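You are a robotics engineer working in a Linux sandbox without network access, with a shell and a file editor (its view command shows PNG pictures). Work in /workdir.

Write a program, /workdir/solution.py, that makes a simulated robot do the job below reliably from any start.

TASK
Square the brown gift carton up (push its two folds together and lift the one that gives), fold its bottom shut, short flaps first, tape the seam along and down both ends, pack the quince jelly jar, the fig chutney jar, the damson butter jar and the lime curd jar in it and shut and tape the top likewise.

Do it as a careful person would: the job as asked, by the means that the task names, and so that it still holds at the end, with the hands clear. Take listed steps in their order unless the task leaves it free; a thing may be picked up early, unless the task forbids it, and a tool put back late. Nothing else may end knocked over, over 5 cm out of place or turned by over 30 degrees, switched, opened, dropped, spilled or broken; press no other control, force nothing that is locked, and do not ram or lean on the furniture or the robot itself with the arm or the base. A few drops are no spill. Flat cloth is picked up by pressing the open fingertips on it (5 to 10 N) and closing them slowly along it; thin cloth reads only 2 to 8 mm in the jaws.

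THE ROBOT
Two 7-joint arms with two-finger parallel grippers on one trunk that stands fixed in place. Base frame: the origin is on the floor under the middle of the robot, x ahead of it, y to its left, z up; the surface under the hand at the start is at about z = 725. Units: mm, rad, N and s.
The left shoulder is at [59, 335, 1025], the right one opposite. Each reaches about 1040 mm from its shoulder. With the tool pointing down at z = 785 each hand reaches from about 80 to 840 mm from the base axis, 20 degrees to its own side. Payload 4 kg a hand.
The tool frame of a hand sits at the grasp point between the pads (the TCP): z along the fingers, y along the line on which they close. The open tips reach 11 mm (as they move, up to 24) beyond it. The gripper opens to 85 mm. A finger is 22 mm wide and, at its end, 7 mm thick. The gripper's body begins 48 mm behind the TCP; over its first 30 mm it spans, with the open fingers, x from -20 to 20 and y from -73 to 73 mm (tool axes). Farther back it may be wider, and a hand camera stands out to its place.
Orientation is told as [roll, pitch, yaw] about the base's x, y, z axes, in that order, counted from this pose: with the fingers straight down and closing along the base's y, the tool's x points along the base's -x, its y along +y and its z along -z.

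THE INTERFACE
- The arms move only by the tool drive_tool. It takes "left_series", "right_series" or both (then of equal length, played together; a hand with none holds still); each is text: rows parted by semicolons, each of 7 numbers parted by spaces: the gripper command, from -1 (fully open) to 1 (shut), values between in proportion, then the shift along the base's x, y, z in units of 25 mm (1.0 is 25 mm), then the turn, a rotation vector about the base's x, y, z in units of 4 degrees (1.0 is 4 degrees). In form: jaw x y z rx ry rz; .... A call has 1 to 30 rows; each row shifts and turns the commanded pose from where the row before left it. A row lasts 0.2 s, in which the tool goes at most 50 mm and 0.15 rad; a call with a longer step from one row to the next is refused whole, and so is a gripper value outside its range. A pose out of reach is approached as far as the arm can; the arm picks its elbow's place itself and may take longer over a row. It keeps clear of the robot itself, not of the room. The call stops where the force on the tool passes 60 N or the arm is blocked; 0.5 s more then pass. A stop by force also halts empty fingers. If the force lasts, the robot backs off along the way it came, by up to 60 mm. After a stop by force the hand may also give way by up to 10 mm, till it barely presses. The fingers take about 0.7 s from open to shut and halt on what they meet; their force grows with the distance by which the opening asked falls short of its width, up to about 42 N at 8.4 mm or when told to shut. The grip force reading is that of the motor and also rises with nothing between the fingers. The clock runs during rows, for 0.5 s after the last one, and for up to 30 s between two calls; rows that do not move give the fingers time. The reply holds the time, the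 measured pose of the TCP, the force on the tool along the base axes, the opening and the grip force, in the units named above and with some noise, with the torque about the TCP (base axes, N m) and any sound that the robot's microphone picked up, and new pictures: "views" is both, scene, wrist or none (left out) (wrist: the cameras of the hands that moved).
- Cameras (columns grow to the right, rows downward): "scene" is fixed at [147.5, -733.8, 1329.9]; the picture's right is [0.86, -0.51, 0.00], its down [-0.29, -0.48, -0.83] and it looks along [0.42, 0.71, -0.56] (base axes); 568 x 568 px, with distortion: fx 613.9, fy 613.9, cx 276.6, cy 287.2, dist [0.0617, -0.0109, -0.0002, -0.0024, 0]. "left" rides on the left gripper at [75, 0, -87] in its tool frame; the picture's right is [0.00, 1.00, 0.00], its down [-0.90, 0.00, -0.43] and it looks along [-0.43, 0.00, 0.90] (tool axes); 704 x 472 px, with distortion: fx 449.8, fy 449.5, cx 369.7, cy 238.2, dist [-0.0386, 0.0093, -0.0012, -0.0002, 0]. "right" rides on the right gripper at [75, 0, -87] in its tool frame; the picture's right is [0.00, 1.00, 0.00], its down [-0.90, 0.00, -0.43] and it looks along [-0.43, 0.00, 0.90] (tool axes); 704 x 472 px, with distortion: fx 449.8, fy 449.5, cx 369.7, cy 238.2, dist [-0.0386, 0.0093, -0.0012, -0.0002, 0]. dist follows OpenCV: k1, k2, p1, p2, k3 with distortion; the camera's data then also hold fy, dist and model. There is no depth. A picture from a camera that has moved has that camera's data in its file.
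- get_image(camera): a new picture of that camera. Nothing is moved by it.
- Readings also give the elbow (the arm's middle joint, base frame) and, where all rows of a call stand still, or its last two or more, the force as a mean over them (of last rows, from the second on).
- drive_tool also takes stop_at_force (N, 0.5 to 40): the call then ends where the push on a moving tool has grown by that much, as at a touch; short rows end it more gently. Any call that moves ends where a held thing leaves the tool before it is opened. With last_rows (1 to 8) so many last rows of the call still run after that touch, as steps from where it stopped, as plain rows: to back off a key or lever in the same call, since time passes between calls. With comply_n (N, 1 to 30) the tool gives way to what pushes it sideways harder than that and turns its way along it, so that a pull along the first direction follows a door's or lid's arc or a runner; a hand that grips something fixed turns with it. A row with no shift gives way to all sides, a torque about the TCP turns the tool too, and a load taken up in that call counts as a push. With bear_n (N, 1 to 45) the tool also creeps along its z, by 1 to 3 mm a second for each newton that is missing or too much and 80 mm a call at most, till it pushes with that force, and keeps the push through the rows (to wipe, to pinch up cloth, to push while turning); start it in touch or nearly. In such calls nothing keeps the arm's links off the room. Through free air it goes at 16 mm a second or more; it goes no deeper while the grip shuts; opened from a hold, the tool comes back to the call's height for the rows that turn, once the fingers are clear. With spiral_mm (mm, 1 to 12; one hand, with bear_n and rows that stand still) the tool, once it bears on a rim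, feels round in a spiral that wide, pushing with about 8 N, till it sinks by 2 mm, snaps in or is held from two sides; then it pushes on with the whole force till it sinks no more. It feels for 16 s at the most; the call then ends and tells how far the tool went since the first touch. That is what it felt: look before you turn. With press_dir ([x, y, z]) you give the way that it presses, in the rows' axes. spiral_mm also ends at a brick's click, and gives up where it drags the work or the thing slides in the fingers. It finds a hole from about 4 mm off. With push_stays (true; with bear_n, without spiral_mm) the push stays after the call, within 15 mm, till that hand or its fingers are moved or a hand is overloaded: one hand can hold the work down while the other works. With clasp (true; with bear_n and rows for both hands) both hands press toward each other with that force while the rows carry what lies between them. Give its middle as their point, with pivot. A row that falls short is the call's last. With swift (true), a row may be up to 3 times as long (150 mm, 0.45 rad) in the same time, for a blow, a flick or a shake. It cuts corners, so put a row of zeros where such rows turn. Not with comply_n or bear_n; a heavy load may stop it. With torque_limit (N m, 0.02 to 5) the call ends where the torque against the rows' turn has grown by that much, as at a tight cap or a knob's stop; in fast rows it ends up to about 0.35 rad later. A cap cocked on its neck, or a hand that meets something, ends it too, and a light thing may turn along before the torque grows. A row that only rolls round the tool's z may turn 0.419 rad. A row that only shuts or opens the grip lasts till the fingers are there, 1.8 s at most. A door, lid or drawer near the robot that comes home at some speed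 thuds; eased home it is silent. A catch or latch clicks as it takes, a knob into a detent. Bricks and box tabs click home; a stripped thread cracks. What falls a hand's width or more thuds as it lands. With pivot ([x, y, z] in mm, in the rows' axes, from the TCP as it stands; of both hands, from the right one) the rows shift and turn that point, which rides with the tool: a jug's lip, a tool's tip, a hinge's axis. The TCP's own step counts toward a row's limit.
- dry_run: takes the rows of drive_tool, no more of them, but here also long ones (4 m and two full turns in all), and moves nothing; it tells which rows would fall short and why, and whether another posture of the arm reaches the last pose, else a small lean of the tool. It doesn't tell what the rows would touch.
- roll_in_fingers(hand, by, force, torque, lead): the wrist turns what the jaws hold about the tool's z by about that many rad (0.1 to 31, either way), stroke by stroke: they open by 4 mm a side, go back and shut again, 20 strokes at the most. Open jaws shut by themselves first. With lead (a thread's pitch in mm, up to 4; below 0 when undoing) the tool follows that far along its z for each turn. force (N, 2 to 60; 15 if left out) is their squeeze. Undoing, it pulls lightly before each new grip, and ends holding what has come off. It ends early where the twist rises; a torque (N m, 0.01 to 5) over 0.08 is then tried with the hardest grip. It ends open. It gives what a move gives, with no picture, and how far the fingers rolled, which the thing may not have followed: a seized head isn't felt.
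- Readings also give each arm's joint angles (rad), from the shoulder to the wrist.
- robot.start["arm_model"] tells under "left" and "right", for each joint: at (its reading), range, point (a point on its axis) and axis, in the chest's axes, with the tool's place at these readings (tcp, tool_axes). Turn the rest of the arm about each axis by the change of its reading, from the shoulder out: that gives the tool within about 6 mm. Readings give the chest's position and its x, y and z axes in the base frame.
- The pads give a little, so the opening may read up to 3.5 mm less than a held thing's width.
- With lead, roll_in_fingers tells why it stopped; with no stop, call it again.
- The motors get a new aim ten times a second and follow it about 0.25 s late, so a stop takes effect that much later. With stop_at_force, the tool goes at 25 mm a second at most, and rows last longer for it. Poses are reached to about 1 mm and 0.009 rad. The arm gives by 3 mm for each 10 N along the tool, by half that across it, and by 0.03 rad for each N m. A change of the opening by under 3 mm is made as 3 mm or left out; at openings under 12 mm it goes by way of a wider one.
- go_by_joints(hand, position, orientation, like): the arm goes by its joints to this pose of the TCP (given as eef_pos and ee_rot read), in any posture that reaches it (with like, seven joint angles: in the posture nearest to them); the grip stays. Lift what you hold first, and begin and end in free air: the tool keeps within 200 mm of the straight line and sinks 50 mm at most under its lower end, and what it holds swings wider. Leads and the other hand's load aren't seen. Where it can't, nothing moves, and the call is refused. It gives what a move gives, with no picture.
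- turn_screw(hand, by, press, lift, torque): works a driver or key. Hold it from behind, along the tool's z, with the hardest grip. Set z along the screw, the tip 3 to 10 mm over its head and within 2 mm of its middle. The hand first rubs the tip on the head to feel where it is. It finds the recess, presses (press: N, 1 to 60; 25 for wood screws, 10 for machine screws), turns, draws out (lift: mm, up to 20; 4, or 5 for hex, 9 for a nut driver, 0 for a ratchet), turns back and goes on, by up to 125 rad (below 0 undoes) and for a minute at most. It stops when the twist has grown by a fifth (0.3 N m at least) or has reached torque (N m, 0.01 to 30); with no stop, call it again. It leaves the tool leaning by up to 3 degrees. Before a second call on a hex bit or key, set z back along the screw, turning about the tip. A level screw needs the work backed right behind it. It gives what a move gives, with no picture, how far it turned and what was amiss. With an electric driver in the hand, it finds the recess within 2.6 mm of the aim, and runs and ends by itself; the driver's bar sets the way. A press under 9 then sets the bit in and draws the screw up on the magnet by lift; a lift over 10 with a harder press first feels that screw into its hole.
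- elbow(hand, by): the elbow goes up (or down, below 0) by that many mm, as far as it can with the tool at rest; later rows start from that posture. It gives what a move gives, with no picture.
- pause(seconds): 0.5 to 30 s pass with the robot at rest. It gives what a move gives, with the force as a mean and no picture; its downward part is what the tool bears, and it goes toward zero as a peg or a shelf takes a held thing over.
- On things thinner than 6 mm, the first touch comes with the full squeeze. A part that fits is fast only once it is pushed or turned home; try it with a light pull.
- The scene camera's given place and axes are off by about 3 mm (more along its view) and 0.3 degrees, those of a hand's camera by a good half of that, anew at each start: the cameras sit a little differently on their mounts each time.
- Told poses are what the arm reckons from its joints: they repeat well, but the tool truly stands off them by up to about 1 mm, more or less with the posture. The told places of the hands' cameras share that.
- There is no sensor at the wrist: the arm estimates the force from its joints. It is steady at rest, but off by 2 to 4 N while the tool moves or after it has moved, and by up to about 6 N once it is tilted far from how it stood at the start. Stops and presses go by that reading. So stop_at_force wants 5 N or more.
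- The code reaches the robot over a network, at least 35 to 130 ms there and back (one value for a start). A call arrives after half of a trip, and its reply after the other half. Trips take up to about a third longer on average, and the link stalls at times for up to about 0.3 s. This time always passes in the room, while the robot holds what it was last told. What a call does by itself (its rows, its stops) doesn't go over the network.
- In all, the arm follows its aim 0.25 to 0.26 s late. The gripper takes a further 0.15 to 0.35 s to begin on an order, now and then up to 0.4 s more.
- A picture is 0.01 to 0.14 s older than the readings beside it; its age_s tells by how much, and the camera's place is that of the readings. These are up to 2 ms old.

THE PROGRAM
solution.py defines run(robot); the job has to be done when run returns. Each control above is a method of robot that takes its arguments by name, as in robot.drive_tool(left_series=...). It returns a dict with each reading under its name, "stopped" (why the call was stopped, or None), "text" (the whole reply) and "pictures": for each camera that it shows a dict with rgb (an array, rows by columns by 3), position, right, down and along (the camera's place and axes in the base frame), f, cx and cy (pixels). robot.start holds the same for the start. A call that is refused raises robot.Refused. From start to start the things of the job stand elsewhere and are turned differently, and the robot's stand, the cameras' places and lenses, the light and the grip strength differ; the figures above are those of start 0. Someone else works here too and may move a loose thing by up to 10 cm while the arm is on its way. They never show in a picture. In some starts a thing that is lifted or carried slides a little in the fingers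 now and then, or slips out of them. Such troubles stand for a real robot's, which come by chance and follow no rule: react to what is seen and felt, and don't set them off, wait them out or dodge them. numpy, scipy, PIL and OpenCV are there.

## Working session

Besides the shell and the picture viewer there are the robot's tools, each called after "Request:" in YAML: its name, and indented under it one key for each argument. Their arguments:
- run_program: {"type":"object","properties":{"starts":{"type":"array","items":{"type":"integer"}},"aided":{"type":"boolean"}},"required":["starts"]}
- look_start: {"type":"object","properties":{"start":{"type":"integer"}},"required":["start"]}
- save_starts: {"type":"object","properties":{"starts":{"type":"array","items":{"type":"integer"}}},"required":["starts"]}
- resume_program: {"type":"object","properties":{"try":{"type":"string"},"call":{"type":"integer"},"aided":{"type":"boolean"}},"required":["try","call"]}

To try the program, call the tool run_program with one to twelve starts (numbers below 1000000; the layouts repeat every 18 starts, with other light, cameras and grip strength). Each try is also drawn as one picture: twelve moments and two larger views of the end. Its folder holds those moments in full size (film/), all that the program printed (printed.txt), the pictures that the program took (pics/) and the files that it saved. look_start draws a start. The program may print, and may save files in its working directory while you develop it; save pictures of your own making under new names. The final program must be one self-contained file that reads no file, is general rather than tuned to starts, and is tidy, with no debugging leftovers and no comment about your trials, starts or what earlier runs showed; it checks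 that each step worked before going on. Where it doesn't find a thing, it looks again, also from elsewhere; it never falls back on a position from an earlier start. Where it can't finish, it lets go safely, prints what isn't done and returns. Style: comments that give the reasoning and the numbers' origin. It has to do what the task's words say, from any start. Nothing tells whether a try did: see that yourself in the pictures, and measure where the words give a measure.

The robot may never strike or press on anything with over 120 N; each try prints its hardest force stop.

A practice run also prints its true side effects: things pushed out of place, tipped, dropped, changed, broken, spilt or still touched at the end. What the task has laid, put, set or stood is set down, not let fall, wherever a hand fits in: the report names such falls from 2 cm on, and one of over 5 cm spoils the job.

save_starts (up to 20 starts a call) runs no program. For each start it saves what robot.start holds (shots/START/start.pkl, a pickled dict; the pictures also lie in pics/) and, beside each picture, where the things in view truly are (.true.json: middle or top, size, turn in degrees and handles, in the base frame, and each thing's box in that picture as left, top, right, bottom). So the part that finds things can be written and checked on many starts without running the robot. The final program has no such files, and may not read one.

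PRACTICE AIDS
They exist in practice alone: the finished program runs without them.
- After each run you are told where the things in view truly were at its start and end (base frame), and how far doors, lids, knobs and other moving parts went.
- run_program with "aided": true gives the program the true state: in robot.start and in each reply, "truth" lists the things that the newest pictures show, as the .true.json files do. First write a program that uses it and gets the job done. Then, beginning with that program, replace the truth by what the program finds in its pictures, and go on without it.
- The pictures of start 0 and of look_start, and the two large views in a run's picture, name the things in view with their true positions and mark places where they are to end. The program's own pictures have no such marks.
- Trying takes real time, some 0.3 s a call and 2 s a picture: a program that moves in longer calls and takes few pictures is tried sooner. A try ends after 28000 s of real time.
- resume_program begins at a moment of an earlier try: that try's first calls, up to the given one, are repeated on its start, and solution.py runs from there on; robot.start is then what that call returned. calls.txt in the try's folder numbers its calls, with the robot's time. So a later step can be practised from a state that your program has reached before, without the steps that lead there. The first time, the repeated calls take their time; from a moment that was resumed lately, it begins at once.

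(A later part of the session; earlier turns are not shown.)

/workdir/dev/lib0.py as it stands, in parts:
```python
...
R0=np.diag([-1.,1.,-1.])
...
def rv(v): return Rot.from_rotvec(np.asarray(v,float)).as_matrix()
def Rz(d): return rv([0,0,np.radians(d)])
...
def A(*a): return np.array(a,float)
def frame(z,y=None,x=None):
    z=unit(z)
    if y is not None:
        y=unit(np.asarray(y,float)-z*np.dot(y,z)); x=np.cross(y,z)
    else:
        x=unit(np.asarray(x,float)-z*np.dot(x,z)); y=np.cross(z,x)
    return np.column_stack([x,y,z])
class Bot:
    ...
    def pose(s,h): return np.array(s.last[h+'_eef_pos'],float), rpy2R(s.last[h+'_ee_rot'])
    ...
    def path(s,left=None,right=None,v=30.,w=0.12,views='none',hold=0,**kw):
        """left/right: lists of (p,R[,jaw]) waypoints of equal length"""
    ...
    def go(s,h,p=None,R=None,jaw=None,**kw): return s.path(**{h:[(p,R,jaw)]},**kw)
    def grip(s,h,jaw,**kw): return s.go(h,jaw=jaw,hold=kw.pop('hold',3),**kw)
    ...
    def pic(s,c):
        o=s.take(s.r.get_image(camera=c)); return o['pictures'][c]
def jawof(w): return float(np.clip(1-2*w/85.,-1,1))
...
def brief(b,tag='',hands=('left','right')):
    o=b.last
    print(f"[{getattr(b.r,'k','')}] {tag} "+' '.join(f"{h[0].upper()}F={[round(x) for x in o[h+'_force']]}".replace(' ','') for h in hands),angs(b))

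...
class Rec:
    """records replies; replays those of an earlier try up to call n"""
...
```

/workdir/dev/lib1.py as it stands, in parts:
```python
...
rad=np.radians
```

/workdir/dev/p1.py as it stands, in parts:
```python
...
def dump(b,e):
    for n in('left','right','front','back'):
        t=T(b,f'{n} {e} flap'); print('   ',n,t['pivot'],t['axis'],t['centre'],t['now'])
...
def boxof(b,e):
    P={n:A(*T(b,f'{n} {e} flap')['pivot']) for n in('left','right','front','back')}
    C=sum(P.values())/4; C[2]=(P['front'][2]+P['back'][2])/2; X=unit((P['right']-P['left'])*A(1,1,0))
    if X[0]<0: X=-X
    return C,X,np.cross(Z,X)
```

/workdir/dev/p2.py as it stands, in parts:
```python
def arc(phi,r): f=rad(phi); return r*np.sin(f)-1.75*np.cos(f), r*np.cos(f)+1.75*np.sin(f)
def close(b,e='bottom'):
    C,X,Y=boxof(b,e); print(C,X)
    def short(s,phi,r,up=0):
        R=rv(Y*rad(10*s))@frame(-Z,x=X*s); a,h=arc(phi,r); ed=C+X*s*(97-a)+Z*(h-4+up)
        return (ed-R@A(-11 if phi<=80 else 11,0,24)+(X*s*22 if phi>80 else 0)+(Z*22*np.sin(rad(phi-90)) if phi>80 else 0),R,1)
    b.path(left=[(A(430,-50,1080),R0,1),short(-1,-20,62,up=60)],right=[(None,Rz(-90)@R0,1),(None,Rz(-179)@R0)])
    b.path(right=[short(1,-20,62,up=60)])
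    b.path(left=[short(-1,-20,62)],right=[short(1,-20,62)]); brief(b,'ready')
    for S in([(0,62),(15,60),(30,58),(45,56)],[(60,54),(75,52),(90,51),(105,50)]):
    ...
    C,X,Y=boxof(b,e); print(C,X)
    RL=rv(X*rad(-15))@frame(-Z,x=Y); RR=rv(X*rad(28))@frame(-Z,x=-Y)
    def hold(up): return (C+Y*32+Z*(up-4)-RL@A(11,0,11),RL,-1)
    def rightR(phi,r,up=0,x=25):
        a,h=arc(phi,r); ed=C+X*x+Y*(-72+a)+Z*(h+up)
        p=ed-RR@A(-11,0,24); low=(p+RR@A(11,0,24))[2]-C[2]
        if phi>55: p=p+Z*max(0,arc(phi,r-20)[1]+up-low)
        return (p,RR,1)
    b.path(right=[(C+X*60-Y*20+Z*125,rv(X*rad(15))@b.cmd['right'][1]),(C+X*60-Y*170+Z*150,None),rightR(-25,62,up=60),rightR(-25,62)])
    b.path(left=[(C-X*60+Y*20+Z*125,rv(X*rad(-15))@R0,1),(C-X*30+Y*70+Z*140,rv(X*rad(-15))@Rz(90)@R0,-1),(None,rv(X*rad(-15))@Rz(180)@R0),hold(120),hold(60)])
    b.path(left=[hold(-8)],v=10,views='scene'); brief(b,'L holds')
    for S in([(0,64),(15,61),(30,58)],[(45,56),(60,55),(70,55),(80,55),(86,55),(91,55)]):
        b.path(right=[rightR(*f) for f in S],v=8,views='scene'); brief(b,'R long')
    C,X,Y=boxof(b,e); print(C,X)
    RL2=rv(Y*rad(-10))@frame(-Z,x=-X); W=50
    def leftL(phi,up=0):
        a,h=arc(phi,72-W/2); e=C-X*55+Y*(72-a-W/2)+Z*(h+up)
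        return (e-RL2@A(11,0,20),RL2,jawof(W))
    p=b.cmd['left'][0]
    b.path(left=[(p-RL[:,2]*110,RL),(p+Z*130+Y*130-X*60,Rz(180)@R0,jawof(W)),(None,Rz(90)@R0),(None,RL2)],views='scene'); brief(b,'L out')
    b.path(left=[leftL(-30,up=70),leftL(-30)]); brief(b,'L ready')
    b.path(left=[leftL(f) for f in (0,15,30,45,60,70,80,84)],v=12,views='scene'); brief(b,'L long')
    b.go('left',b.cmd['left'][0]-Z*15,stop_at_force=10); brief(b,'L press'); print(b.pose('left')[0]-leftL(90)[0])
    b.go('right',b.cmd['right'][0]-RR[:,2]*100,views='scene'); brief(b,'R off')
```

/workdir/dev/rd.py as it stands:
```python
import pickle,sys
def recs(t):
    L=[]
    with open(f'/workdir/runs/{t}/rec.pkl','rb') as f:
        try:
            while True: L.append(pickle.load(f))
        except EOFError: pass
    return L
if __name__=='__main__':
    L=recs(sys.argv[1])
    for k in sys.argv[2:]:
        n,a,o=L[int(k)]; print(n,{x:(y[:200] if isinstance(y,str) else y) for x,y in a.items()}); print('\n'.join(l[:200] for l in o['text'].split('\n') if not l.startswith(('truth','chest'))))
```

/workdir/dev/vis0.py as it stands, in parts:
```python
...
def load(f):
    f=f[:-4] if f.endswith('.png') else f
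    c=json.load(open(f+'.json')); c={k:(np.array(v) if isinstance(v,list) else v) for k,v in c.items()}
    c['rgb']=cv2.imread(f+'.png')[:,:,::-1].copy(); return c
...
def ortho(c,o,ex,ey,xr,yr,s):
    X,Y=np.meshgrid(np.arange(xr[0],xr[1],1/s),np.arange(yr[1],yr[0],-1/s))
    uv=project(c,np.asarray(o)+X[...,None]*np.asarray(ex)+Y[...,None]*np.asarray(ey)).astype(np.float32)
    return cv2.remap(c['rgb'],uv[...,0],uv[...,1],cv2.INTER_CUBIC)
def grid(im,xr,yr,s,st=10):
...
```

View /workdir/tmp/m.png

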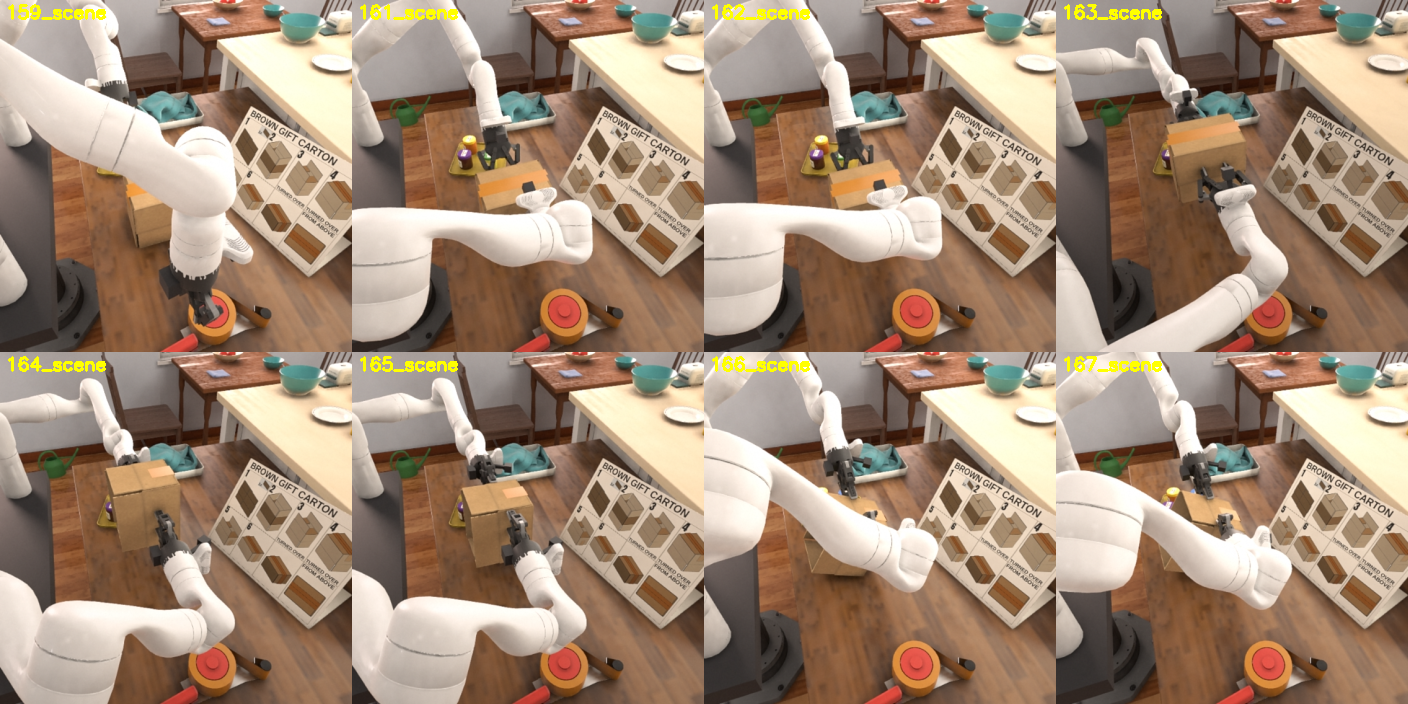

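```bash
cd /workdir/dev; tail -9 ../runs/041_start17/calls.txt; python3 rd.py 041_start17 11 12 13 14 15 | grep -v "elbow\|grip_force\|pictures" | cut -c1-170
```

```text
115 269.4 s drive_tool
116 272.4 s drive_tool
117 274.2 s drive_tool
118 278.3 s drive_tool
119 282.6 s drive_tool
120 283.6 s drive_tool
121 286.5 s drive_tool
122 288.3 s drive_tool
123 290.3 s drive_tool
drive_tool {'views': 'scene', 'left_series': '-0.1765 0.0077 -0.2134 -0.6396 -1.6070 -0.0290 0.0700;-0.1765 0.0077 -0.2134 -0.6396 -1.6070 -0.0290 0.0700;-0.1765 0.0077 -
clock: 272.4
left_eef_pos: [489.7, -124.9, 840.0]
left_ee_rot: [0.016, 0.792, 1.615]
left_force: [0.7, 0.3, -1.9]
left_wrist_torque: [-0.39, 0.23, -0.38]
left_grip_width: 49.9
left_joint angles: [0.066, 0.965, -0.73, 1.702, -0.492, 0.257, 1.571]
right_eef_pos: [500.4, -328.6, 850.4]
right_ee_rot: [0.002, 0.785, -1.529]
right_force: [-0.4, 0.9, 1.8]
right_wrist_torque: [-0.12, -0.23, -0.01]
right_grip_width: 49.6
right_joint angles: [-0.986, 1.073, -0.974, 1.642, 0.086, 0.988, 1.806]
left joints allow a turn about the tool's z of: [2.967, -5.236]
right joints allow a turn about the tool's z of: [5.76, -2.094]
drive_tool {'views': 'scene', 'left_series': '-0.1765 0.0000 0.0000 0.0000 0.0000 0.0000 0.0000;-0.1765 0.0000 0.0000 0.0000 0.0000 0.0000 0.0000;-0.1765 0.0000 0.0000 0.
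clock: 274.2
left_eef_pos: [491.8, -132.1, 840.1]
left_ee_rot: [0.018, 0.787, 1.619]
left_force: [0.8, 10.8, 0.7]
left_mean force: [1.14, 7.84, 0.3]
left_wrist_torque: [-0.31, 0.48, -0.45]
left_grip_width: 50.4
left_joint angles: [0.093, 0.963, -0.712, 1.682, -0.492, 0.264, 1.552]
right_eef_pos: [501.0, -322.8, 849.8]
right_ee_rot: [0.005, 0.778, -1.532]
right_force: [0.6, -8.6, 3.0]
right_mean force: [0.15, -5.91, 2.75]
right_wrist_torque: [-0.4, 0.0, 0.09]
right_grip_width: 49.9
right_joint angles: [-0.979, 1.066, -0.974, 1.658, 0.084, 0.963, 1.796]
left joints allow a turn about the tool's z of: [2.967, -5.236]
right joints allow a turn about the tool's z of: [5.76, -2.094]
drive_tool {'views': 'scene', 'left_series': '-0.1765 0.0000 0.0000 0.5600 0.0000 0.0000 0.0000;-0.1765 0.0000 0.0000 0.5600 0.0000 0.0000 0.0000;-0.1765 0.0000 0.0000 0.
clock: 278.3
left_eef_pos: [479.2, -55.6, 940.0]
left_ee_rot: [3.086, 1.564, -1.59]
left_force: [2.4, 10.6, -1.6]
left_wrist_torque: [-0.37, 0.31, -0.79]
left_grip_width: 51.1
left_joint angles: [-0.564, 1.747, -1.417, 1.916, -0.288, 0.183, 2.084]
right_eef_pos: [486.8, -243.8, 949.0]
right_ee_rot: [1.08, 1.565, -0.459]
right_force: [-2.7, -12.6, 1.5]
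right_wrist_torque: [-0.14, -0.03, -0.18]
right_grip_width: 50.9
right_joint angles: [-1.094, 1.506, -1.204, 1.66, -0.234, 1.093, 1.995]
left joints allow a turn about the tool's z of: [2.443, -5.934]
right joints allow a turn about the tool's z of: [5.934, -1.92]
drive_tool {'views': 'scene', 'left_series': '-0.1765 0.0000 -0.0000 0.0000 -0.0451 1.2492 0.0000;-0.1765 0.0000 -0.0000 0.0000 -0.0451 1.2492 0.0000;-0.1765 0.0000 0.000
clock: 282.6
left_eef_pos: [476.4, -56.2, 942.6]
left_ee_rot: [1.593, -0.002, -3.1]
left_force: [-1.7, 8.5, 2.9]
left_wrist_torque: [-0.3, 0.37, -0.66]
left_grip_width: 51.1
left_joint angles: [-0.546, 1.642, -1.297, 1.93, -0.969, 0.278, 1.147]
right_eef_pos: [487.9, -244.8, 947.1]
right_ee_rot: [-1.554, 0.009, -3.117]
right_force: [-0.1, -10.9, 0.9]
right_wrist_torque: [-0.34, -0.06, -0.6]
right_grip_width: 51.1
right_joint angles: [-0.946, 1.244, -0.799, 1.669, -0.646, 1.257, 0.808]
left joints allow a turn about the tool's z of: [4.014, -4.538]
right joints allow a turn about the tool's z of: [4.363, -3.491]
drive_tool {'views': 'scene', 'left_series': '-0.1765 0.0000 -0.0000 0.0000 -0.0451 1.2492 0.0000;-0.1765 0.0000 -0.0000 0.0000 -0.0451 1.2492 0.0000;-0.1765 0.0000 0.000
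clock: 283.6
left_eef_pos: [477.0, -56.1, 941.8]
left_ee_rot: [1.597, -0.051, -3.101]
left_force: [0.9, 0.4, -2.4]
left_wrist_torque: [-0.29, 0.3, -0.54]
left_grip_width: 50.4
left_joint angles: [-0.543, 1.639, -1.288, 1.927, -0.983, 0.29, 1.11]
right_eef_pos: [487.0, -245.4, 947.5]
right_ee_rot: [-1.552, -0.043, -3.121]
right_force: [-2.8, 0.3, 0.8]
right_wrist_torque: [-0.04, -0.05, -0.5]
right_grip_width: 49.9
right_joint angles: [-0.941, 1.234, -0.785, 1.672, -0.658, 1.264, 0.768]
left joints allow a turn about the tool's z of: [4.014, -4.363]
right joints allow a turn about the tool's z of: [4.189, -3.665]
stopped in row 2 (right hand): the held thing left the tool; the commanded pose is now the measured one
```

```bash
cd /workdir/dev; cat > e28.py <<'E'
def tipz(w): return 24+57*(np.sqrt(1-(w/114-0.103)**2)-0.9947)
def flip(b):
    C,X,Y=boxof(b,'bottom'); w=50; D=60
    def hand(s,c,th,be,sq=3.5):
        W=73.3-0.85*abs(np.sin(rad(be)))-sq
        B=rv(Y*rad(th)); z=B@(-s*Y*np.cos(rad(be))-Z*np.sin(rad(be))); x=B@(-s*Y*np.sin(rad(be))+Z*np.cos(rad(be)))
        R=frame(z,x=x); pt=c+s*Y*W+B@Z*(11 if be>=0 else -11)
        return pt-R@A(11 if be>=0 else -11,0,tipz(w)),R,jawof(w)
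    c0=C-Z*D; c1=A(480,-150,950); c2=A(480,-200,725+D+2+1)
    both=lambda L:dict(left=[hand(1,*a) for a in L],right=[hand(-1,*a) for a in L])
    b.path(**both([(c0+Z*90,0,45,-35),(c0,0,45,-25),(c0,0,45,-8)]),views='scene'); brief(b,'near')
    def clasp(L,tag,**kw):
        b.path(**both(L),views='scene',**kw); brief(b,tag)
        print('    ',[np.round(b.pose(h)[0]-hand(s,*L[-1])[0],1).tolist() for h,s in(('left',1),('right',-1))],b.last['clock'])
    clasp([(c0,0,45)],'clasp',hold=1,v=4)
    clasp([(c0+Z*70,0,45)]+[(c0+Z*70+(c1-c0-Z*70)*t,0,45*(1-t)) for t in np.linspace(0,1,7)[1:]],'lift',v=15)
    clasp([(c1,t,0) for t in np.linspace(0,90,10)[1:]],'roll90',w=0.1)
    clasp([(c1,t,0) for t in np.linspace(90,180,10)[1:]],'roll180',w=0.1)
    clasp([(c1+(c2+Z*70-c1)*t,180,-55*t) for t in np.linspace(0,1,8)[1:]],'tilt',v=15)
    clasp([(c2+Z*10,180,-55),(c2,180,-55)],'down',v=10)
    b.path(**both([(c2,180,-55,-20),(c2+Z*200,180,-55,-35)]),views='scene'); brief(b,'off'); dump(b,'top')
def run(robot):
    b=Bot(Rec(robot)); b.pic('scene'); flip(b)
E
cat lib0.py lib1.py p1.py p2.py e28.py > ../solution.py
```

```text
(no output)
```

Request:
resume_program:
  try: "041_start17"
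  call: 115
  aided: true

```text
start 17: the program ran to its end; ended at 295 s after 9 calls; force stops 0; side effects: none; picture: runs/042_start17/film.png
truly, at the start (base frame, mm): brown gift carton middle [478.0, -160.0, 727.0], turned -97.0 degrees; quince jelly jar middle [424.0, 155.0, 760.0], turned -123.0 degrees; brown gift carton inside top [436.0, -154.0, 798.0], turned -97.0 degrees; fig chutney jar middle [393.0, 75.0, 760.0], turned -114.0 degrees; damson butter jar middle [508.0, 123.0, 760.0], turned -105.0 degrees; lime curd jar middle [476.0, 42.0, 760.0], turned -96.0 degrees; yellow jar tray middle [450.0, 99.0, 731.0], turned -111.0 degrees; brown gift carton back wall middle [460.0, -298.0, 736.0], turned to 178.0 degrees (shut 90.0, open 0.0); brown gift carton left wall middle [481.0, -135.0, 733.0], turned to 2.0 degrees (shut 90.0, open 0.0); brown gift carton left top flap middle [560.0, -145.0, 733.0], turned to 0.0 degrees (shut 90.0, open 0.0); brown gift carton back top flap middle [543.0, -309.0, 736.0], turned to 0.0 degrees (shut 90.0, open 0.0); brown gift carton front top flap middle [561.0, -171.0, 727.0], turned to 0.0 degrees (shut 90.0, open 0.0); brown gift carton right wall middle [457.0, -324.0, 729.0], turned to 2.0 degrees (shut 90.0, open 0.0); brown gift carton right top flap middle [536.0, -334.0, 729.0], turned to -0.0 degrees (shut 90.0, open 0.0); brown gift carton left bottom flap middle [402.0, -124.0, 733.0], turned to 0.0 degrees (shut 90.0, open 0.0); brown gift carton back bottom flap middle [377.0, -288.0, 736.0], turned to 0.0 degrees (shut 90.0, open 0.0)
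truly, at the end (base frame, mm): brown gift carton middle [487.0, -272.0, 775.0], turned -178.0 degrees; quince jelly jar middle [424.0, 155.0, 760.0], turned -123.0 degrees; fig chutney jar middle [393.0, 75.0, 760.0], turned -114.0 degrees; damson butter jar middle [508.0, 123.0, 760.0], turned -105.0 degrees; lime curd jar middle [476.0, 42.0, 760.0], turned -96.0 degrees; brown gift carton front top flap middle [487.0, -272.0, 859.0], turned to 0.9 degrees (shut 90.0, open 0.0); brown gift carton back top flap middle [476.0, -130.0, 859.0], turned to 1.1 degrees (shut 90.0, open 0.0); brown gift carton right top flap middle [385.0, -204.0, 855.0], turned to -0.0 degrees (shut 90.0, open 0.0); brown gift carton left top flap middle [579.0, -198.0, 855.0], turned to -0.9 degrees (shut 90.0, open 0.0); brown gift carton back wall middle [476.0, -129.0, 775.0], turned to 92.7 degrees (shut 90.0, open 0.0); brown gift carton right wall middle [385.0, -204.0, 775.0], turned to 87.3 degrees (shut 90.0, open 0.0); brown gift carton left wall middle [579.0, -198.0, 775.0], turned to 87.3 degrees (shut 90.0, open 0.0); brown gift carton front bottom flap middle [486.0, -237.0, 727.0], turned to 90.2 degrees (shut 90.0, open 0.0); brown gift carton back bottom flap middle [477.0, -165.0, 727.0], turned to 90.2 degrees (shut 90.0, open 0.0); brown gift carton right bottom flap middle [421.0, -201.0, 731.0], turned to 89.9 degrees (shut 90.0, open 0.0); brown gift carton left bottom flap middle [543.0, -200.0, 731.0], turned to 89.9 degrees (shut 90.0, open 0.0)
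truly, parts that move: brown gift carton back wall turns from 90 (shut) to 0 (open) degrees: 178 at the start, 92.7 to 178 on the way, 92.7 at the end; brown gift carton left wall turns from 90 (shut) to 0 (open) degrees: 2 at the start, 2 to 87.3 on the way, 87.3 at the end; brown gift carton left top flap turns from 90 (shut) to 0 (open) degrees: 0 at the start, -1 to 0 on the way, -0.9 at the end; brown gift carton back top flap turns from 90 (shut) to 0 (open) degrees: 0 at the start, -0.6 to 1.5 on the way, 1.1 at the end; brown gift carton front top flap turns from 90 (shut) to 0 (open) degrees: 0 at the start, 0 to 2.1 on the way, 0.9 at the end; brown gift carton right wall turns from 90 (shut) to 0 (open) degrees: 2 at the start, 2 to 87.3 on the way, 87.3 at the end; brown gift carton right top flap turns from 90 (shut) to 0 (open) degrees: -0 at the start, -0 to -0 on the way, -0 at the end; brown gift carton left bottom flap turns from 90 (shut) to 0 (open) degrees: 0 at the start, 0 to 90 on the way, 89.9 at the end
[2] near LF=[1,1,-2] RF=[0,1,1] c=[494, -300, 844] yaw=2 tilt=90 LW=87 BW=93 b:90,90,90,90 t:-1,-0,1,2 
[3] clasp LF=[1,8,1] RF=[0,-6,3] c=[495, -300, 844] yaw=2 tilt=90 LW=87 BW=93 b:90,90,90,90 t:-1,-0,1,1 
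     [[1.6, 3.0, 0.0], [0.9, -4.5, -0.2]] 273.9
[4] lift LF=[2,6,0] RF=[-2,-8,-1] c=[480, -222, 962] yaw=2 tilt=91 LW=87 BW=93 b:90,90,90,90 t:-1,-0,1,1 
     [[2.8, 3.2, -0.1], [1.4, -4.4, -0.1]] 277.9
[5] roll90 LF=[0,6,-2] RF=[-1,-7,1] c=[496, -222, 953] yaw=-171 tilt=90 LW=87 BW=93 b:90,90,90,90 t:-1,-0,1,1 
     [[1.7, 2.6, -0.8], [1.6, -4.8, 0.2]] 282.2
[6] roll180 LF=[0,6,-1] RF=[-1,-7,1] c=[488, -222, 938] yaw=-178 tilt=91 LW=87 BW=93 b:90,90,90,90 t:-1,-0,1,1 
     [[0.6, 2.9, -0.4], [2.4, -4.1, -0.2]] 286.8
[7] tilt LF=[0,8,0] RF=[2,-5,1] c=[488, -273, 847] yaw=-178 tilt=91 LW=87 BW=93 b:90,90,90,90 t:-1,-0,1,1 
     [[1.0, 3.2, -1.8], [2.6, -4.4, 0.8]] 290.2
[8] down LF=[0,6,0] RF=[2,-5,2] c=[488, -272, 777] yaw=-178 tilt=91 LW=87 BW=93 b:90,90,90,90 t:-1,-0,1,1 
     [[0.2, 3.4, -0.8], [1.9, -4.2, 0.7]] 292.2
[9] off LF=[0,0,-1] RF=[-1,2,2] c=[487, -272, 775] yaw=-178 tilt=90 LW=87 BW=93 b:90,90,90,90 t:-1,-0,1,1 
    left [579.0, -198.0, 819.0] [0.08, -1.0, 0.0] [579.0, -198.0, 855.0] -0.9
    right [385.0, -204.0, 819.0] [-0.08, 1.0, 0.0] [385.0, -204.0, 855.0] -0.0
    front [487.0, -272.0, 823.0] [-1.0, -0.03, 0.0] [487.0, -272.0, 859.0] 0.9
    back [476.0, -129.0, 823.0] [1.0, 0.03, 0.0] [476.0, -130.0, 859.0] 1.1
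```

```bash
cd /workdir/runs; for r in 032 033 039 040; do echo == $r; cut -c1-150 ${r}_start17/printed.txt | head -34; done; cd ../dev; python3 - <<'E'
import json,glob
for s in range(18):
    for f in glob.glob(f'../shots/{s}/pics/*.true.json'):
        for t in json.load(open(f))['things']:
            if 'leaflet' in t['name']: print(s,t); break
E
```

```text
== 032
[68] grip [-0.1 -0.4  0.9] [-93.6 -18.2   0.8] 0 0 [1.1, 0.5, 0.8] [0.09, 0.03, 0.06]
[69] 0.3 [-0.1 -0.7  0.7] [-93.2 -18.3   1.4] 22 23 [0.0, 0.4, -0.6] [-0.26, -0.03, -0.16]
[70] 0.6 [ 0.1 -0.6 -0.1] [-93.4 -18.3   2.3] 46 46 [-0.3, 0.7, -2.6] [-0.23, 0.32, -0.1]
[71] 1 [ 0.3 -0.6 -0.3] [-92.9 -17.9   1.9] 77 77 [-2.8, 0.4, -3.0] [-0.02, 0.29, -0.51]
[72] up [ 0.6 -0.4 -0.2] [-92.5 -17.7   2.3] 91 90 [-2.1, -0.2, -2.9] [0.07, 0.42, -0.43]
[73] behind rol=(131.2,-48.6) T=0.12 LF=[3,1,10] RF=[-2,1,-3] c=[492, -306, 844] yaw=2 tilt=90 LW=87 BW=93 b:90,90,90,89 t:-1,-0,2,-0 
[73] behind [ 0.4 -0.7 -1.2] [-92.6 -17.8   2.1] 92 90 [-2.1, 0.7, -3.4] [0.01, 0.12, -0.29]
[74] in rol=(114.4,-48.8) T=0.16 LF=[3,1,10] RF=[-2,0,-2] c=[492, -306, 844] yaw=2 tilt=90 LW=87 BW=93 b:90,90,90,89 t:-1,-0,2,-0 
[75] in rol=(111.3,-48.5) T=0.06 LF=[3,1,10] RF=[0,1,-3] c=[492, -306, 844] yaw=2 tilt=90 LW=87 BW=93 b:90,90,90,89 t:-1,-0,2,-0 
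[76] in rol=(109.7,-48.8) T=-0.46 LF=[3,1,10] RF=[1,0,-3] c=[492, -306, 844] yaw=2 tilt=90 LW=87 BW=93 b:90,90,90,89 t:-1,-0,2,-0 
[77] up rol=(109.2,-31.3) T=-0.37 LF=[2,1,10] RF=[1,0,-3] c=[492, -306, 844] yaw=2 tilt=90 LW=87 BW=93 b:90,90,90,89 t:-1,-0,2,-0 
[78] up rol=(109.5,-10.8) T=-0.35 LF=[2,0,10] RF=[1,0,-3] c=[492, -306, 844] yaw=2 tilt=90 LW=87 BW=93 b:90,90,90,89 t:-1,-0,2,-0 
   # heard: rip
[79] edge rol=(98.6,7.6) T=-0.69 LF=[0,0,10] RF=[3,0,0] c=[491, -306, 845] yaw=2 tilt=90 LW=87 BW=93 b:90,90,90,90 t:-1,-0,2,-0 
[80] top rol=(69.6,8.6) T=-0.95 LF=[0,0,9] RF=[4,1,0] c=[490, -306, 844] yaw=1 tilt=90 LW=87 BW=93 b:90,90,90,90 t:-1,-0,1,-0 
[81] top rol=(36.3,8.4) T=-1.26 LF=[-1,0,9] RF=[5,1,2] c=[488, -307, 844] yaw=1 tilt=90 LW=88 BW=92 b:90,90,90,90 t:-1,-0,1,-0 
['red tape gun'] {'name': 'red tape gun', 'centre': [589.0, -233.0, 1049.0], 'size': [307.0, 125.0, 58.0], 'yaw': 7.0, 'tilt': 92, 'foot_top_z': [883.
== 033
[78] up rol=(109.5,-10.8) T=-0.35 LF=[2,0,10] RF=[1,0,-3] c=[492, -306, 844] yaw=2 tilt=90 LW=87 BW=93 b:90,90,90,89 t:-1,-0,2,-0 
   # heard: rip
[79] edge rol=(98.3,12.2) T=-0.11 LF=[3,0,9] RF=[1,1,2] c=[492, -306, 844] yaw=2 tilt=90 LW=87 BW=93 b:90,90,90,90 t:-1,-0,1,-0 
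[80] top rol=(80.8,13.0) T=0.23 LF=[3,0,9] RF=[-2,0,6] c=[492, -306, 844] yaw=2 tilt=90 LW=87 BW=93 b:90,90,90,90 t:-1,-0,1,-0 
   # heard: rip
[81] top rol=(61.1,12.7) T=0.22 LF=[3,0,9] RF=[-1,1,5] c=[492, -306, 844] yaw=2 tilt=90 LW=87 BW=93 b:90,90,90,90 t:-1,-0,1,-0 
   # heard: rip, rip
[82] top rol=(25.8,11.9) T=0.15 LF=[3,0,9] RF=[0,1,4] c=[492, -306, 844] yaw=2 tilt=90 LW=87 BW=93 b:90,90,90,90 t:-1,-0,1,-0 
[83] top [-0.1 -0.5  0.3] [-93.1 -17.7   0.6] 90 90 [-0.2, 1.0, 4.1] [0.12, 0.15, -0.17]
[84] L up rol=(25.6,12.0) T=0.17 LF=[1,0,0] RF=[0,1,4] c=[492, -306, 844] yaw=2 tilt=90 LW=87 BW=93 b:90,90,90,90 t:-1,-0,1,-0 
[85] L look rol=(25.3,11.9) T=0.29 LF=[2,0,-2] RF=[-1,2,4] c=[492, -306, 844] yaw=2 tilt=90 LW=87 BW=93 b:90,90,90,90 t:-1,-0,1,0 
== 039
[73] behind rol=(131.2,-48.6) T=0.12 LF=[3,1,10] RF=[-2,1,-3] c=[492, -306, 844] yaw=2 tilt=90 LW=87 BW=93 b:90,90,90,89 t:-1,-0,2,-0 
[73] behind [ 0.4 -0.7 -1.2] [-92.6 -17.8   2.1] 92 90 [-2.1, 0.7, -3.4] [0.01, 0.12, -0.29]
[75] free 126 -44 [-0.6, -0.5, -2.5] 0.09 22.1 [3.1, 0.6, 11.8]
   # heard: rip
[76] 108 111 -44 [-0.3, -0.1, -2.7] -0.25 22.1 [3.0, 0.3, 11.8]
[77] -30 110 -32 [1.2, 1.2, -3.8] -0.42 22.1 [2.7, 0.4, 11.9]
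[78] -20 110 -22 [0.9, 0.5, -2.9] -0.31 22.1 [2.7, 0.5, 12.1]
[79] -12 110 -14 [0.2, -0.3, -2.7] -0.4 22.1 [2.7, 0.5, 12.0]
[80] back 113 -14 [-2.9, -0.8, -2.7] 0.03 22.1 [2.7, 0.5, 11.7]
[80] back [ 1.1 -0.6 -0.6] [-92.9 -18.6   2.5] 92 90 [-2.9, -0.8, -2.7] [-0.14, 0.03, -0.32]
[80]  LF=[3,0,12] RF=[-3,-1,-3] c=[492, -306, 844] yaw=2 tilt=90 LW=87 BW=93 b:90,90,90,90 t:-1,-0,2,-0 
== 040
   # heard: rip
[76] 108 111 -44 [-0.3, -0.1, -2.7] -0.25 22.1 [3.0, 0.3, 11.8]
[77] 104 109 -45 [0.5, 0.4, -2.7] -0.58 22.1 [2.5, 0.6, 12.1]
[78] 100 107 -44 [1.8, -0.3, -2.7] -0.73 22.3 [2.0, 0.7, 12.1]
[79] 97 104 -44 [2.3, -0.5, -2.1] -0.8 22.8 [1.7, 0.7, 12.3]
[80] -35 103 -38 [2.0, 0.6, -2.2] -0.74 22.8 [1.5, 0.9, 12.3]
   # heard: rip
[81] -28 103 -31 [2.0, 0.2, -2.7] -0.82 22.8 [1.2, 0.9, 12.5]
[82] -21 103 -24 [2.3, 0.2, -3.2] -0.59 22.8 [1.4, 0.8, 12.4]
[83] -14 103 -17 [2.4, -0.3, -3.9] -0.62 22.8 [1.2, 1.0, 12.2]
   # heard: rip
[84] -8 103 -11 [2.6, 0.5, -3.8] -0.69 22.8 [1.2, 0.9, 12.2]
[85] (104, -4) 106 -5 [-0.3, 1.2, -2.7] -0.34 22.3 [2.6, 0.2, 11.9]
[86] (108, 2) 109 1 [-2.1, 0.5, -2.5] 0.05 22.1 [2.6, 0.2, 11.9]
[87] (106, 9) 107 8 [-2.4, 0.6, -2.5] 0.02 22.1 [2.8, 0.3, 11.8]
[88] (100, 12) 101 12 [-0.3, 0.6, -1.5] -0.14 22.1 [2.7, 0.2, 11.8]
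   # heard: rip
[89] (92, 11) 92 13 [-0.5, 1.4, 3.3] 0.26 22.1 [3.4, 0.4, 10.9]
[90] (84, 11) 82 12 [-1.9, 1.1, 2.8] 0.46 22.1 [3.3, 0.6, 11.2]
   # heard: rip
[91] (76, 11) 75 12 [-0.5, 0.5, 3.0] 0.37 22.1 [3.2, 0.6, 11.1]
[92] (68, 11) 68 12 [-1.8, 0.9, 1.4] 0.38 22.1 [3.2, 0.5, 11.1]
   # heard: rip
[93] (60, 11) 59 12 [-0.8, 0.0, 1.0] 0.37 22.1 [3.2, 0.6, 11.2]
[94] (52, 11) 50 12 [-1.1, 0.1, 1.1] 0.39 22.1 [3.5, 0.3, 10.8]
[95] back [ 0.8 -1.6  0.2] [-93.  -17.8   0.8] 91 90 [-1.1, 0.1, 1.1] [0.22, 0.39, -0.21]
[95]  LF=[4,0,11] RF=[-1,0,1] c=[492, -306, 844] yaw=2 tilt=90 LW=87 BW=93 b:90,90,90,90 t:-1,-0,2,-0 
2 {'name': 'parcel leaflet', 'centre': [830.0, -250.0, 858.0], 'size': [420.0, 193.0, 265.0], 'yaw': -90.0, 'tilt': 0, 'foot_top_z': [725.0, 990.0], 'box': [356, 138, 571, 491]}
2 {'name': 'parcel leaflet', 'centre': [830.0, -250.0, 858.0], 'size': [420.0, 193.0, 265.0], 'yaw': -90.0, 'tilt': 0, 'foot_top_z': [725.0, 990.0], 'box': [146, 323, 553, 490]}
2 {'name': 'parcel leaflet', 'centre': [830.0, -250.0, 858.0], 'size': [420.0, 193.0, 265.0], 'yaw': -90.0, 'tilt': 0, 'foot_top_z': [725.0, 990.0], 'box': [-2, 364, 233, 491]}
3 {'name': 'parcel leaflet', 'centre': [771.0, -58.0, 858.0], 'size': [420.0, 193.0, 265.0], 'yaw': -89.0, 'tilt': 0, 'foot_top_z': [725.0, 990.0], 'box': [-22, 69, 219, 354]}
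3 {'name': 'parcel leaflet', 'centre': [771.0, -58.0, 858.0], 'size': [420.0, 193.0, 265.0], 'yaw': -89.0, 'tilt': 0, 'foot_top_z': [725.0, 990.0], 'box': [258, 309, 742, 491]}
3 {'name': 'parcel leaflet', 'centre': [771.0, -58.0, 858.0], 'size': [420.0, 193.0, 265.0], 'yaw': -89.0, 'tilt': 0, 'foot_top_z': [725.0, 990.0], 'box': [-3, 291, 311, 491]}
4 {'name': 'parcel leaflet', 'centre': [782.0, -164.0, 858.0], 'size': [420.0, 193.0, 265.0], 'yaw': -93.0, 'tilt': 0, 'foot_top_z': [725.0, 990.0], 'box': [345, 54, 571, 415]}
4 {'name': 'parcel leaflet', 'centre': [782.0, -164.0, 858.0], 'size': [420.0, 193.0, 265.0], 'yaw': -93.0, 'tilt': 0, 'foot_top_z': [725.0, 990.0], 'box': [158, 307, 650, 490]}
4 {'name': 'parcel leaflet', 'centre': [782.0, -164.0, 858.0], 'size': [420.0, 193.0, 265.0], 'yaw': -93.0, 'tilt': 0, 'foot_top_z': [725.0, 990.0], 'box': [-3, 333, 271, 491]}
6 {'name': 'parcel leaflet', 'centre': [830.0, -283.0, 858.0], 'size': [420.0, 193.0, 265.0], 'yaw': -87.0, 'tilt': 0, 'foot_top_z': [725.0, 990.0], 'box': [82, 1, 288, 263]}
6 {'name': 'parcel leaflet', 'centre': [830.0, -283.0, 858.0], 'size': [420.0, 193.0, 265.0], 'yaw': -87.0, 'tilt': 0, 'foot_top_z': [725.0, 990.0], 'box': [146, 344, 571, 490]}
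6 {'name': 'parcel leaflet', 'centre': [830.0, -283.0, 858.0], 'size': [420.0, 193.0, 265.0], 'yaw': -87.0, 'tilt': 0, 'foot_top_z': [725.0, 990.0], 'box': [-3, 358, 225, 490]}
8 {'name': 'parcel leaflet', 'centre': [768.0, -193.0, 858.0], 'size': [420.0, 193.0, 265.0], 'yaw': -98.0, 'tilt': 0, 'foot_top_z': [725.0, 990.0], 'box': [177, -7, 479, 183]}
8 {'name': 'parcel leaflet', 'centre': [768.0, -193.0, 858.0], 'size': [420.0, 193.0, 265.0], 'yaw': -98.0, 'tilt': 0, 'foot_top_z': [725.0, 990.0], 'box': [143, 281, 622, 489]}
8 {'name': 'parcel leaflet', 'centre': [768.0, -193.0, 858.0], 'size': [420.0, 193.0, 265.0], 'yaw': -98.0, 'tilt': 0, 'foot_top_z': [725.0, 990.0], 'box': [-3, 309, 299, 491]}
13 {'name': 'parcel leaflet', 'centre': [835.0, -118.0, 858.0], 'size': [420.0, 193.0, 265.0], 'yaw': -105.0, 'tilt': 0, 'foot_top_z': [725.0, 990.0], 'box': [23, -8, 257, 256]}
13 {'name': 'parcel leaflet', 'centre': [835.0, -118.0, 858.0], 'size': [420.0, 193.0, 265.0], 'yaw': -105.0, 'tilt': 0, 'foot_top_z': [725.0, 990.0], 'box': [129, 284, 568, 490]}
13 {'name': 'parcel leaflet', 'centre': [835.0, -118.0, 858.0], 'size': [420.0, 193.0, 265.0], 'yaw': -105.0, 'tilt': 0, 'foot_top_z': [725.0, 990.0], 'box': [-3, 347, 116, 458]}
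```

```bash
cd /workdir/dev; ls ../tmp | head -80; ls ../runs/041_start17/pics/*right.png; python3 - <<'E'
from vis0 import *
c=load('../runs/041_start17/pics/159_right.png'); print(c['position'])
a=np.radians(11); ex=np.array([np.cos(a),np.sin(a),0]); ey=np.array([-np.sin(a),np.cos(a),0])
ims=[]
for z in(783,754):
    im=ortho(c,[487,-570,z],ex,ey,(-170,170),(-90,90),3); ims.append(grid(im,(-170,170),(-90,90),3,20))
cv2.imwrite('../tmp/m.png',np.vstack(ims)[:,:,::-1])
E
```

```text
a.png
m.png
m2.png
sc0.png
sc1.png
sc2.png
snap.png
../runs/041_start17/pics/154_right.png
../runs/041_start17/pics/155_right.png
../runs/041_start17/pics/156_right.png
../runs/041_start17/pics/157_right.png
../runs/041_start17/pics/159_right.png
[ 522.3 -581.2 1041.7]
```

View /workdir/tmp/m.png

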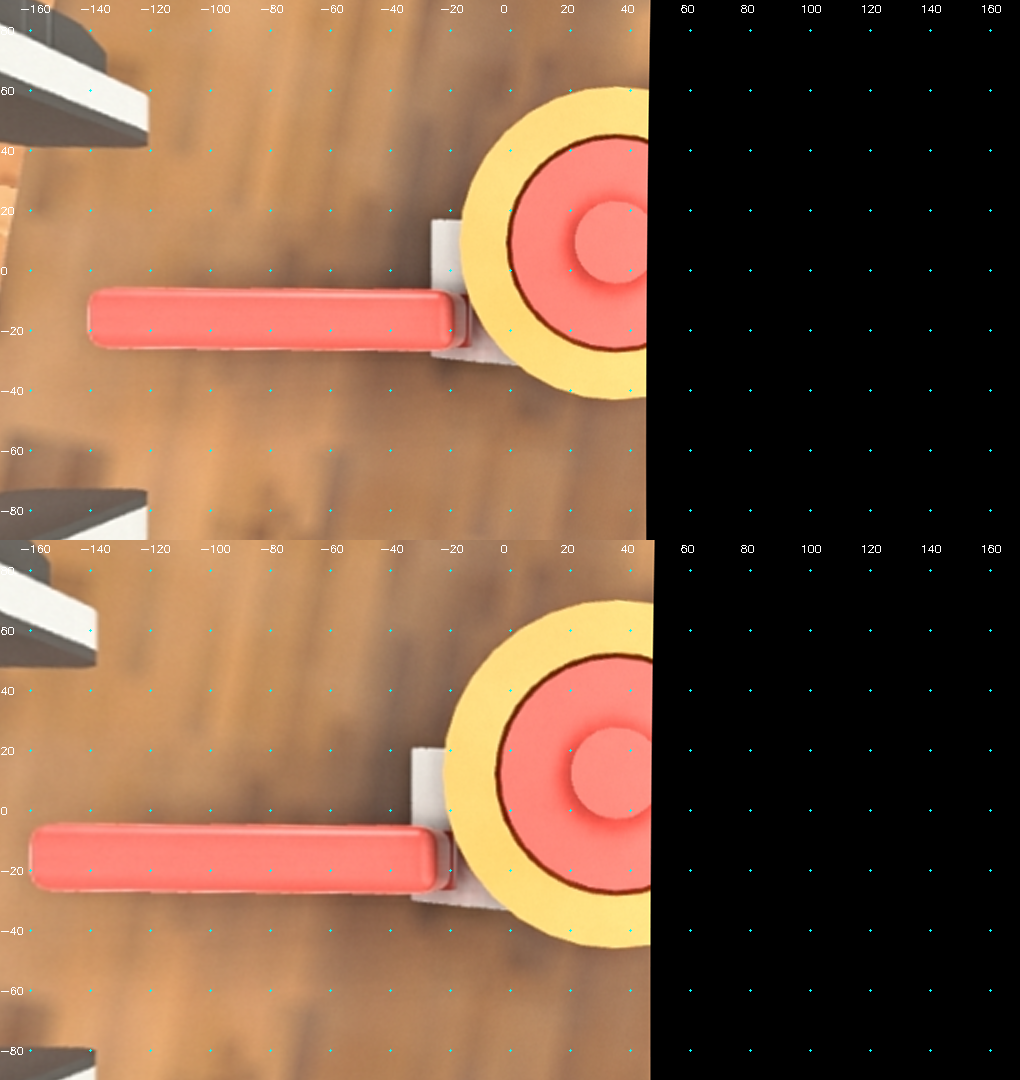

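```bash
cd /workdir/dev; sed -e 's/rightR(-25,62,up=60),rightR(-25,62)/rightR(F0,62,up=70),rightR(F0,62)/' -e "s/def close(b,e='bottom'):/def close(b,e='bottom',F0=-25):/" -e 's/\[(0,64),(15,61),(30,58)\]/[(F0*.6,63),(F0*.3,64),(0,64),(15,61),(30,58)]/' -e 's/b.path(left=\[leftL(-30,up=70),leftL(-30)\])/b.path(left=[(leftL(F0,up=70)[0]+Y*12,RL2),(leftL(F0)[0]+Y*12+Z*12,RL2)])/' -e 's/for f in (0,15,30,45,60,70,80,84)/for f in (F0*.5,0,15,30,45,60,70,80,84)/' p2.py > p2b.py
cat > e29.py <<'E'
def tipz(w): return 24+57*(np.sqrt(1-(w/114-0.103)**2)-0.9947)
def splay(b):
    C,X,Y=boxof(b,'top'); w=50
    def hand(s,phi,r,up=0,lean=30):
        z=-s*Y*np.sin(rad(lean))-Z*np.cos(rad(lean)); R=frame(z,x=s*Y)
        pt=C+s*Y*(72+r*np.sin(rad(phi))-1.75*np.cos(rad(phi)))+Z*(r*np.cos(rad(phi))+1.75*np.sin(rad(phi))+up)
        return pt-R@A(11,0,tipz(w)),R,jawof(w)
    both=lambda L:dict(left=[hand(1,*a) for a in L],right=[hand(-1,*a) for a in L])
    b.path(**both([(-20,58,60),(-20,58)]),views='scene'); brief(b,'in')
    for L in([(0,55),(20,55),(35,55)],[(50,55),(68,55)]):
        b.path(**both(L),v=10,views='scene'); brief(b,'splay')
    b.r.pause(seconds=4)
    b.path(**both([(45,56),(20,58),(0,60,10),(0,60,100)]),v=15,views='scene'); brief(b,'off')
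    b.path(right=[(A(480,-450,1050),Rz(-180)@R0,-1),(None,Rz(-90)@R0),(None,R0)],left=[(A(460,50,1050),Rz(270)@R0,-1),(None,Rz(180)@R0),(None,Rz(90)@R0)],views='scene'); brief(b,'rest')
def pack(b):
    yaw0=90
    for name,(x,y,yaw) in zip(('quince jelly','fig chutney','damson butter','lime curd'),((0,-35,270),(0,35,90),(50,0,0),(-50,0,180))):
        C,X,Y=boxof(b,'top'); j=A(*b.truth[name+' jar']['centre']); a=np.degrees(np.arctan2(X[1],X[0]))
        R=Rz(yaw+a)@R0; g=A(j[0],j[1],786)
        b.path(left=[(None,Rz((yaw0+yaw)/2)@R0),(g+Z*180,R,jawof(75)),(g+Z*70,R)],views='wrist'); yaw0=yaw
        b.go('left',g); b.grip('left',jawof(45)); print(name,b.last['left_grip_width'],b.last['left_grip_force'])
        t=C+X*x+Y*y; t[2]=732.5+57; top=A(C[0],C[1],970); RL=rv(X*rad(-10))@R
        b.path(left=[(A(g[0],g[1],970),R),(top,RL),(A(C[0],C[1],900)*.5+A(t[0],t[1],900)*.5,R),(t+Z*70,R),(t+Z*8,R)],views='scene'); brief(b,'over')
        b.go('left',t-Z*8,stop_at_force=6); print('   z',b.pose('left')[0]-t); 
        b.grip('left',jawof(62)); p=b.cmd['left'][0]
        b.path(left=[(p+Z*60,R),(top,RL)],views='both'); brief(b,'out'); print('   ',b.truth[name+' jar'],np.round(t))
    b.path(left=[(A(430,0,1050),Rz(90)@R0),(None,R0)])
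def run(robot):
    b=Bot(Rec(robot)); b.pic('scene'); splay(b); pack(b); b.pic('scene'); close(b,'top',-55)
E
cat lib0.py lib1.py p1.py p2b.py e29.py > ../solution.py; tail -1 ../runs/042_start17/calls.txt
```

```text
124 294.6 s drive_tool
```

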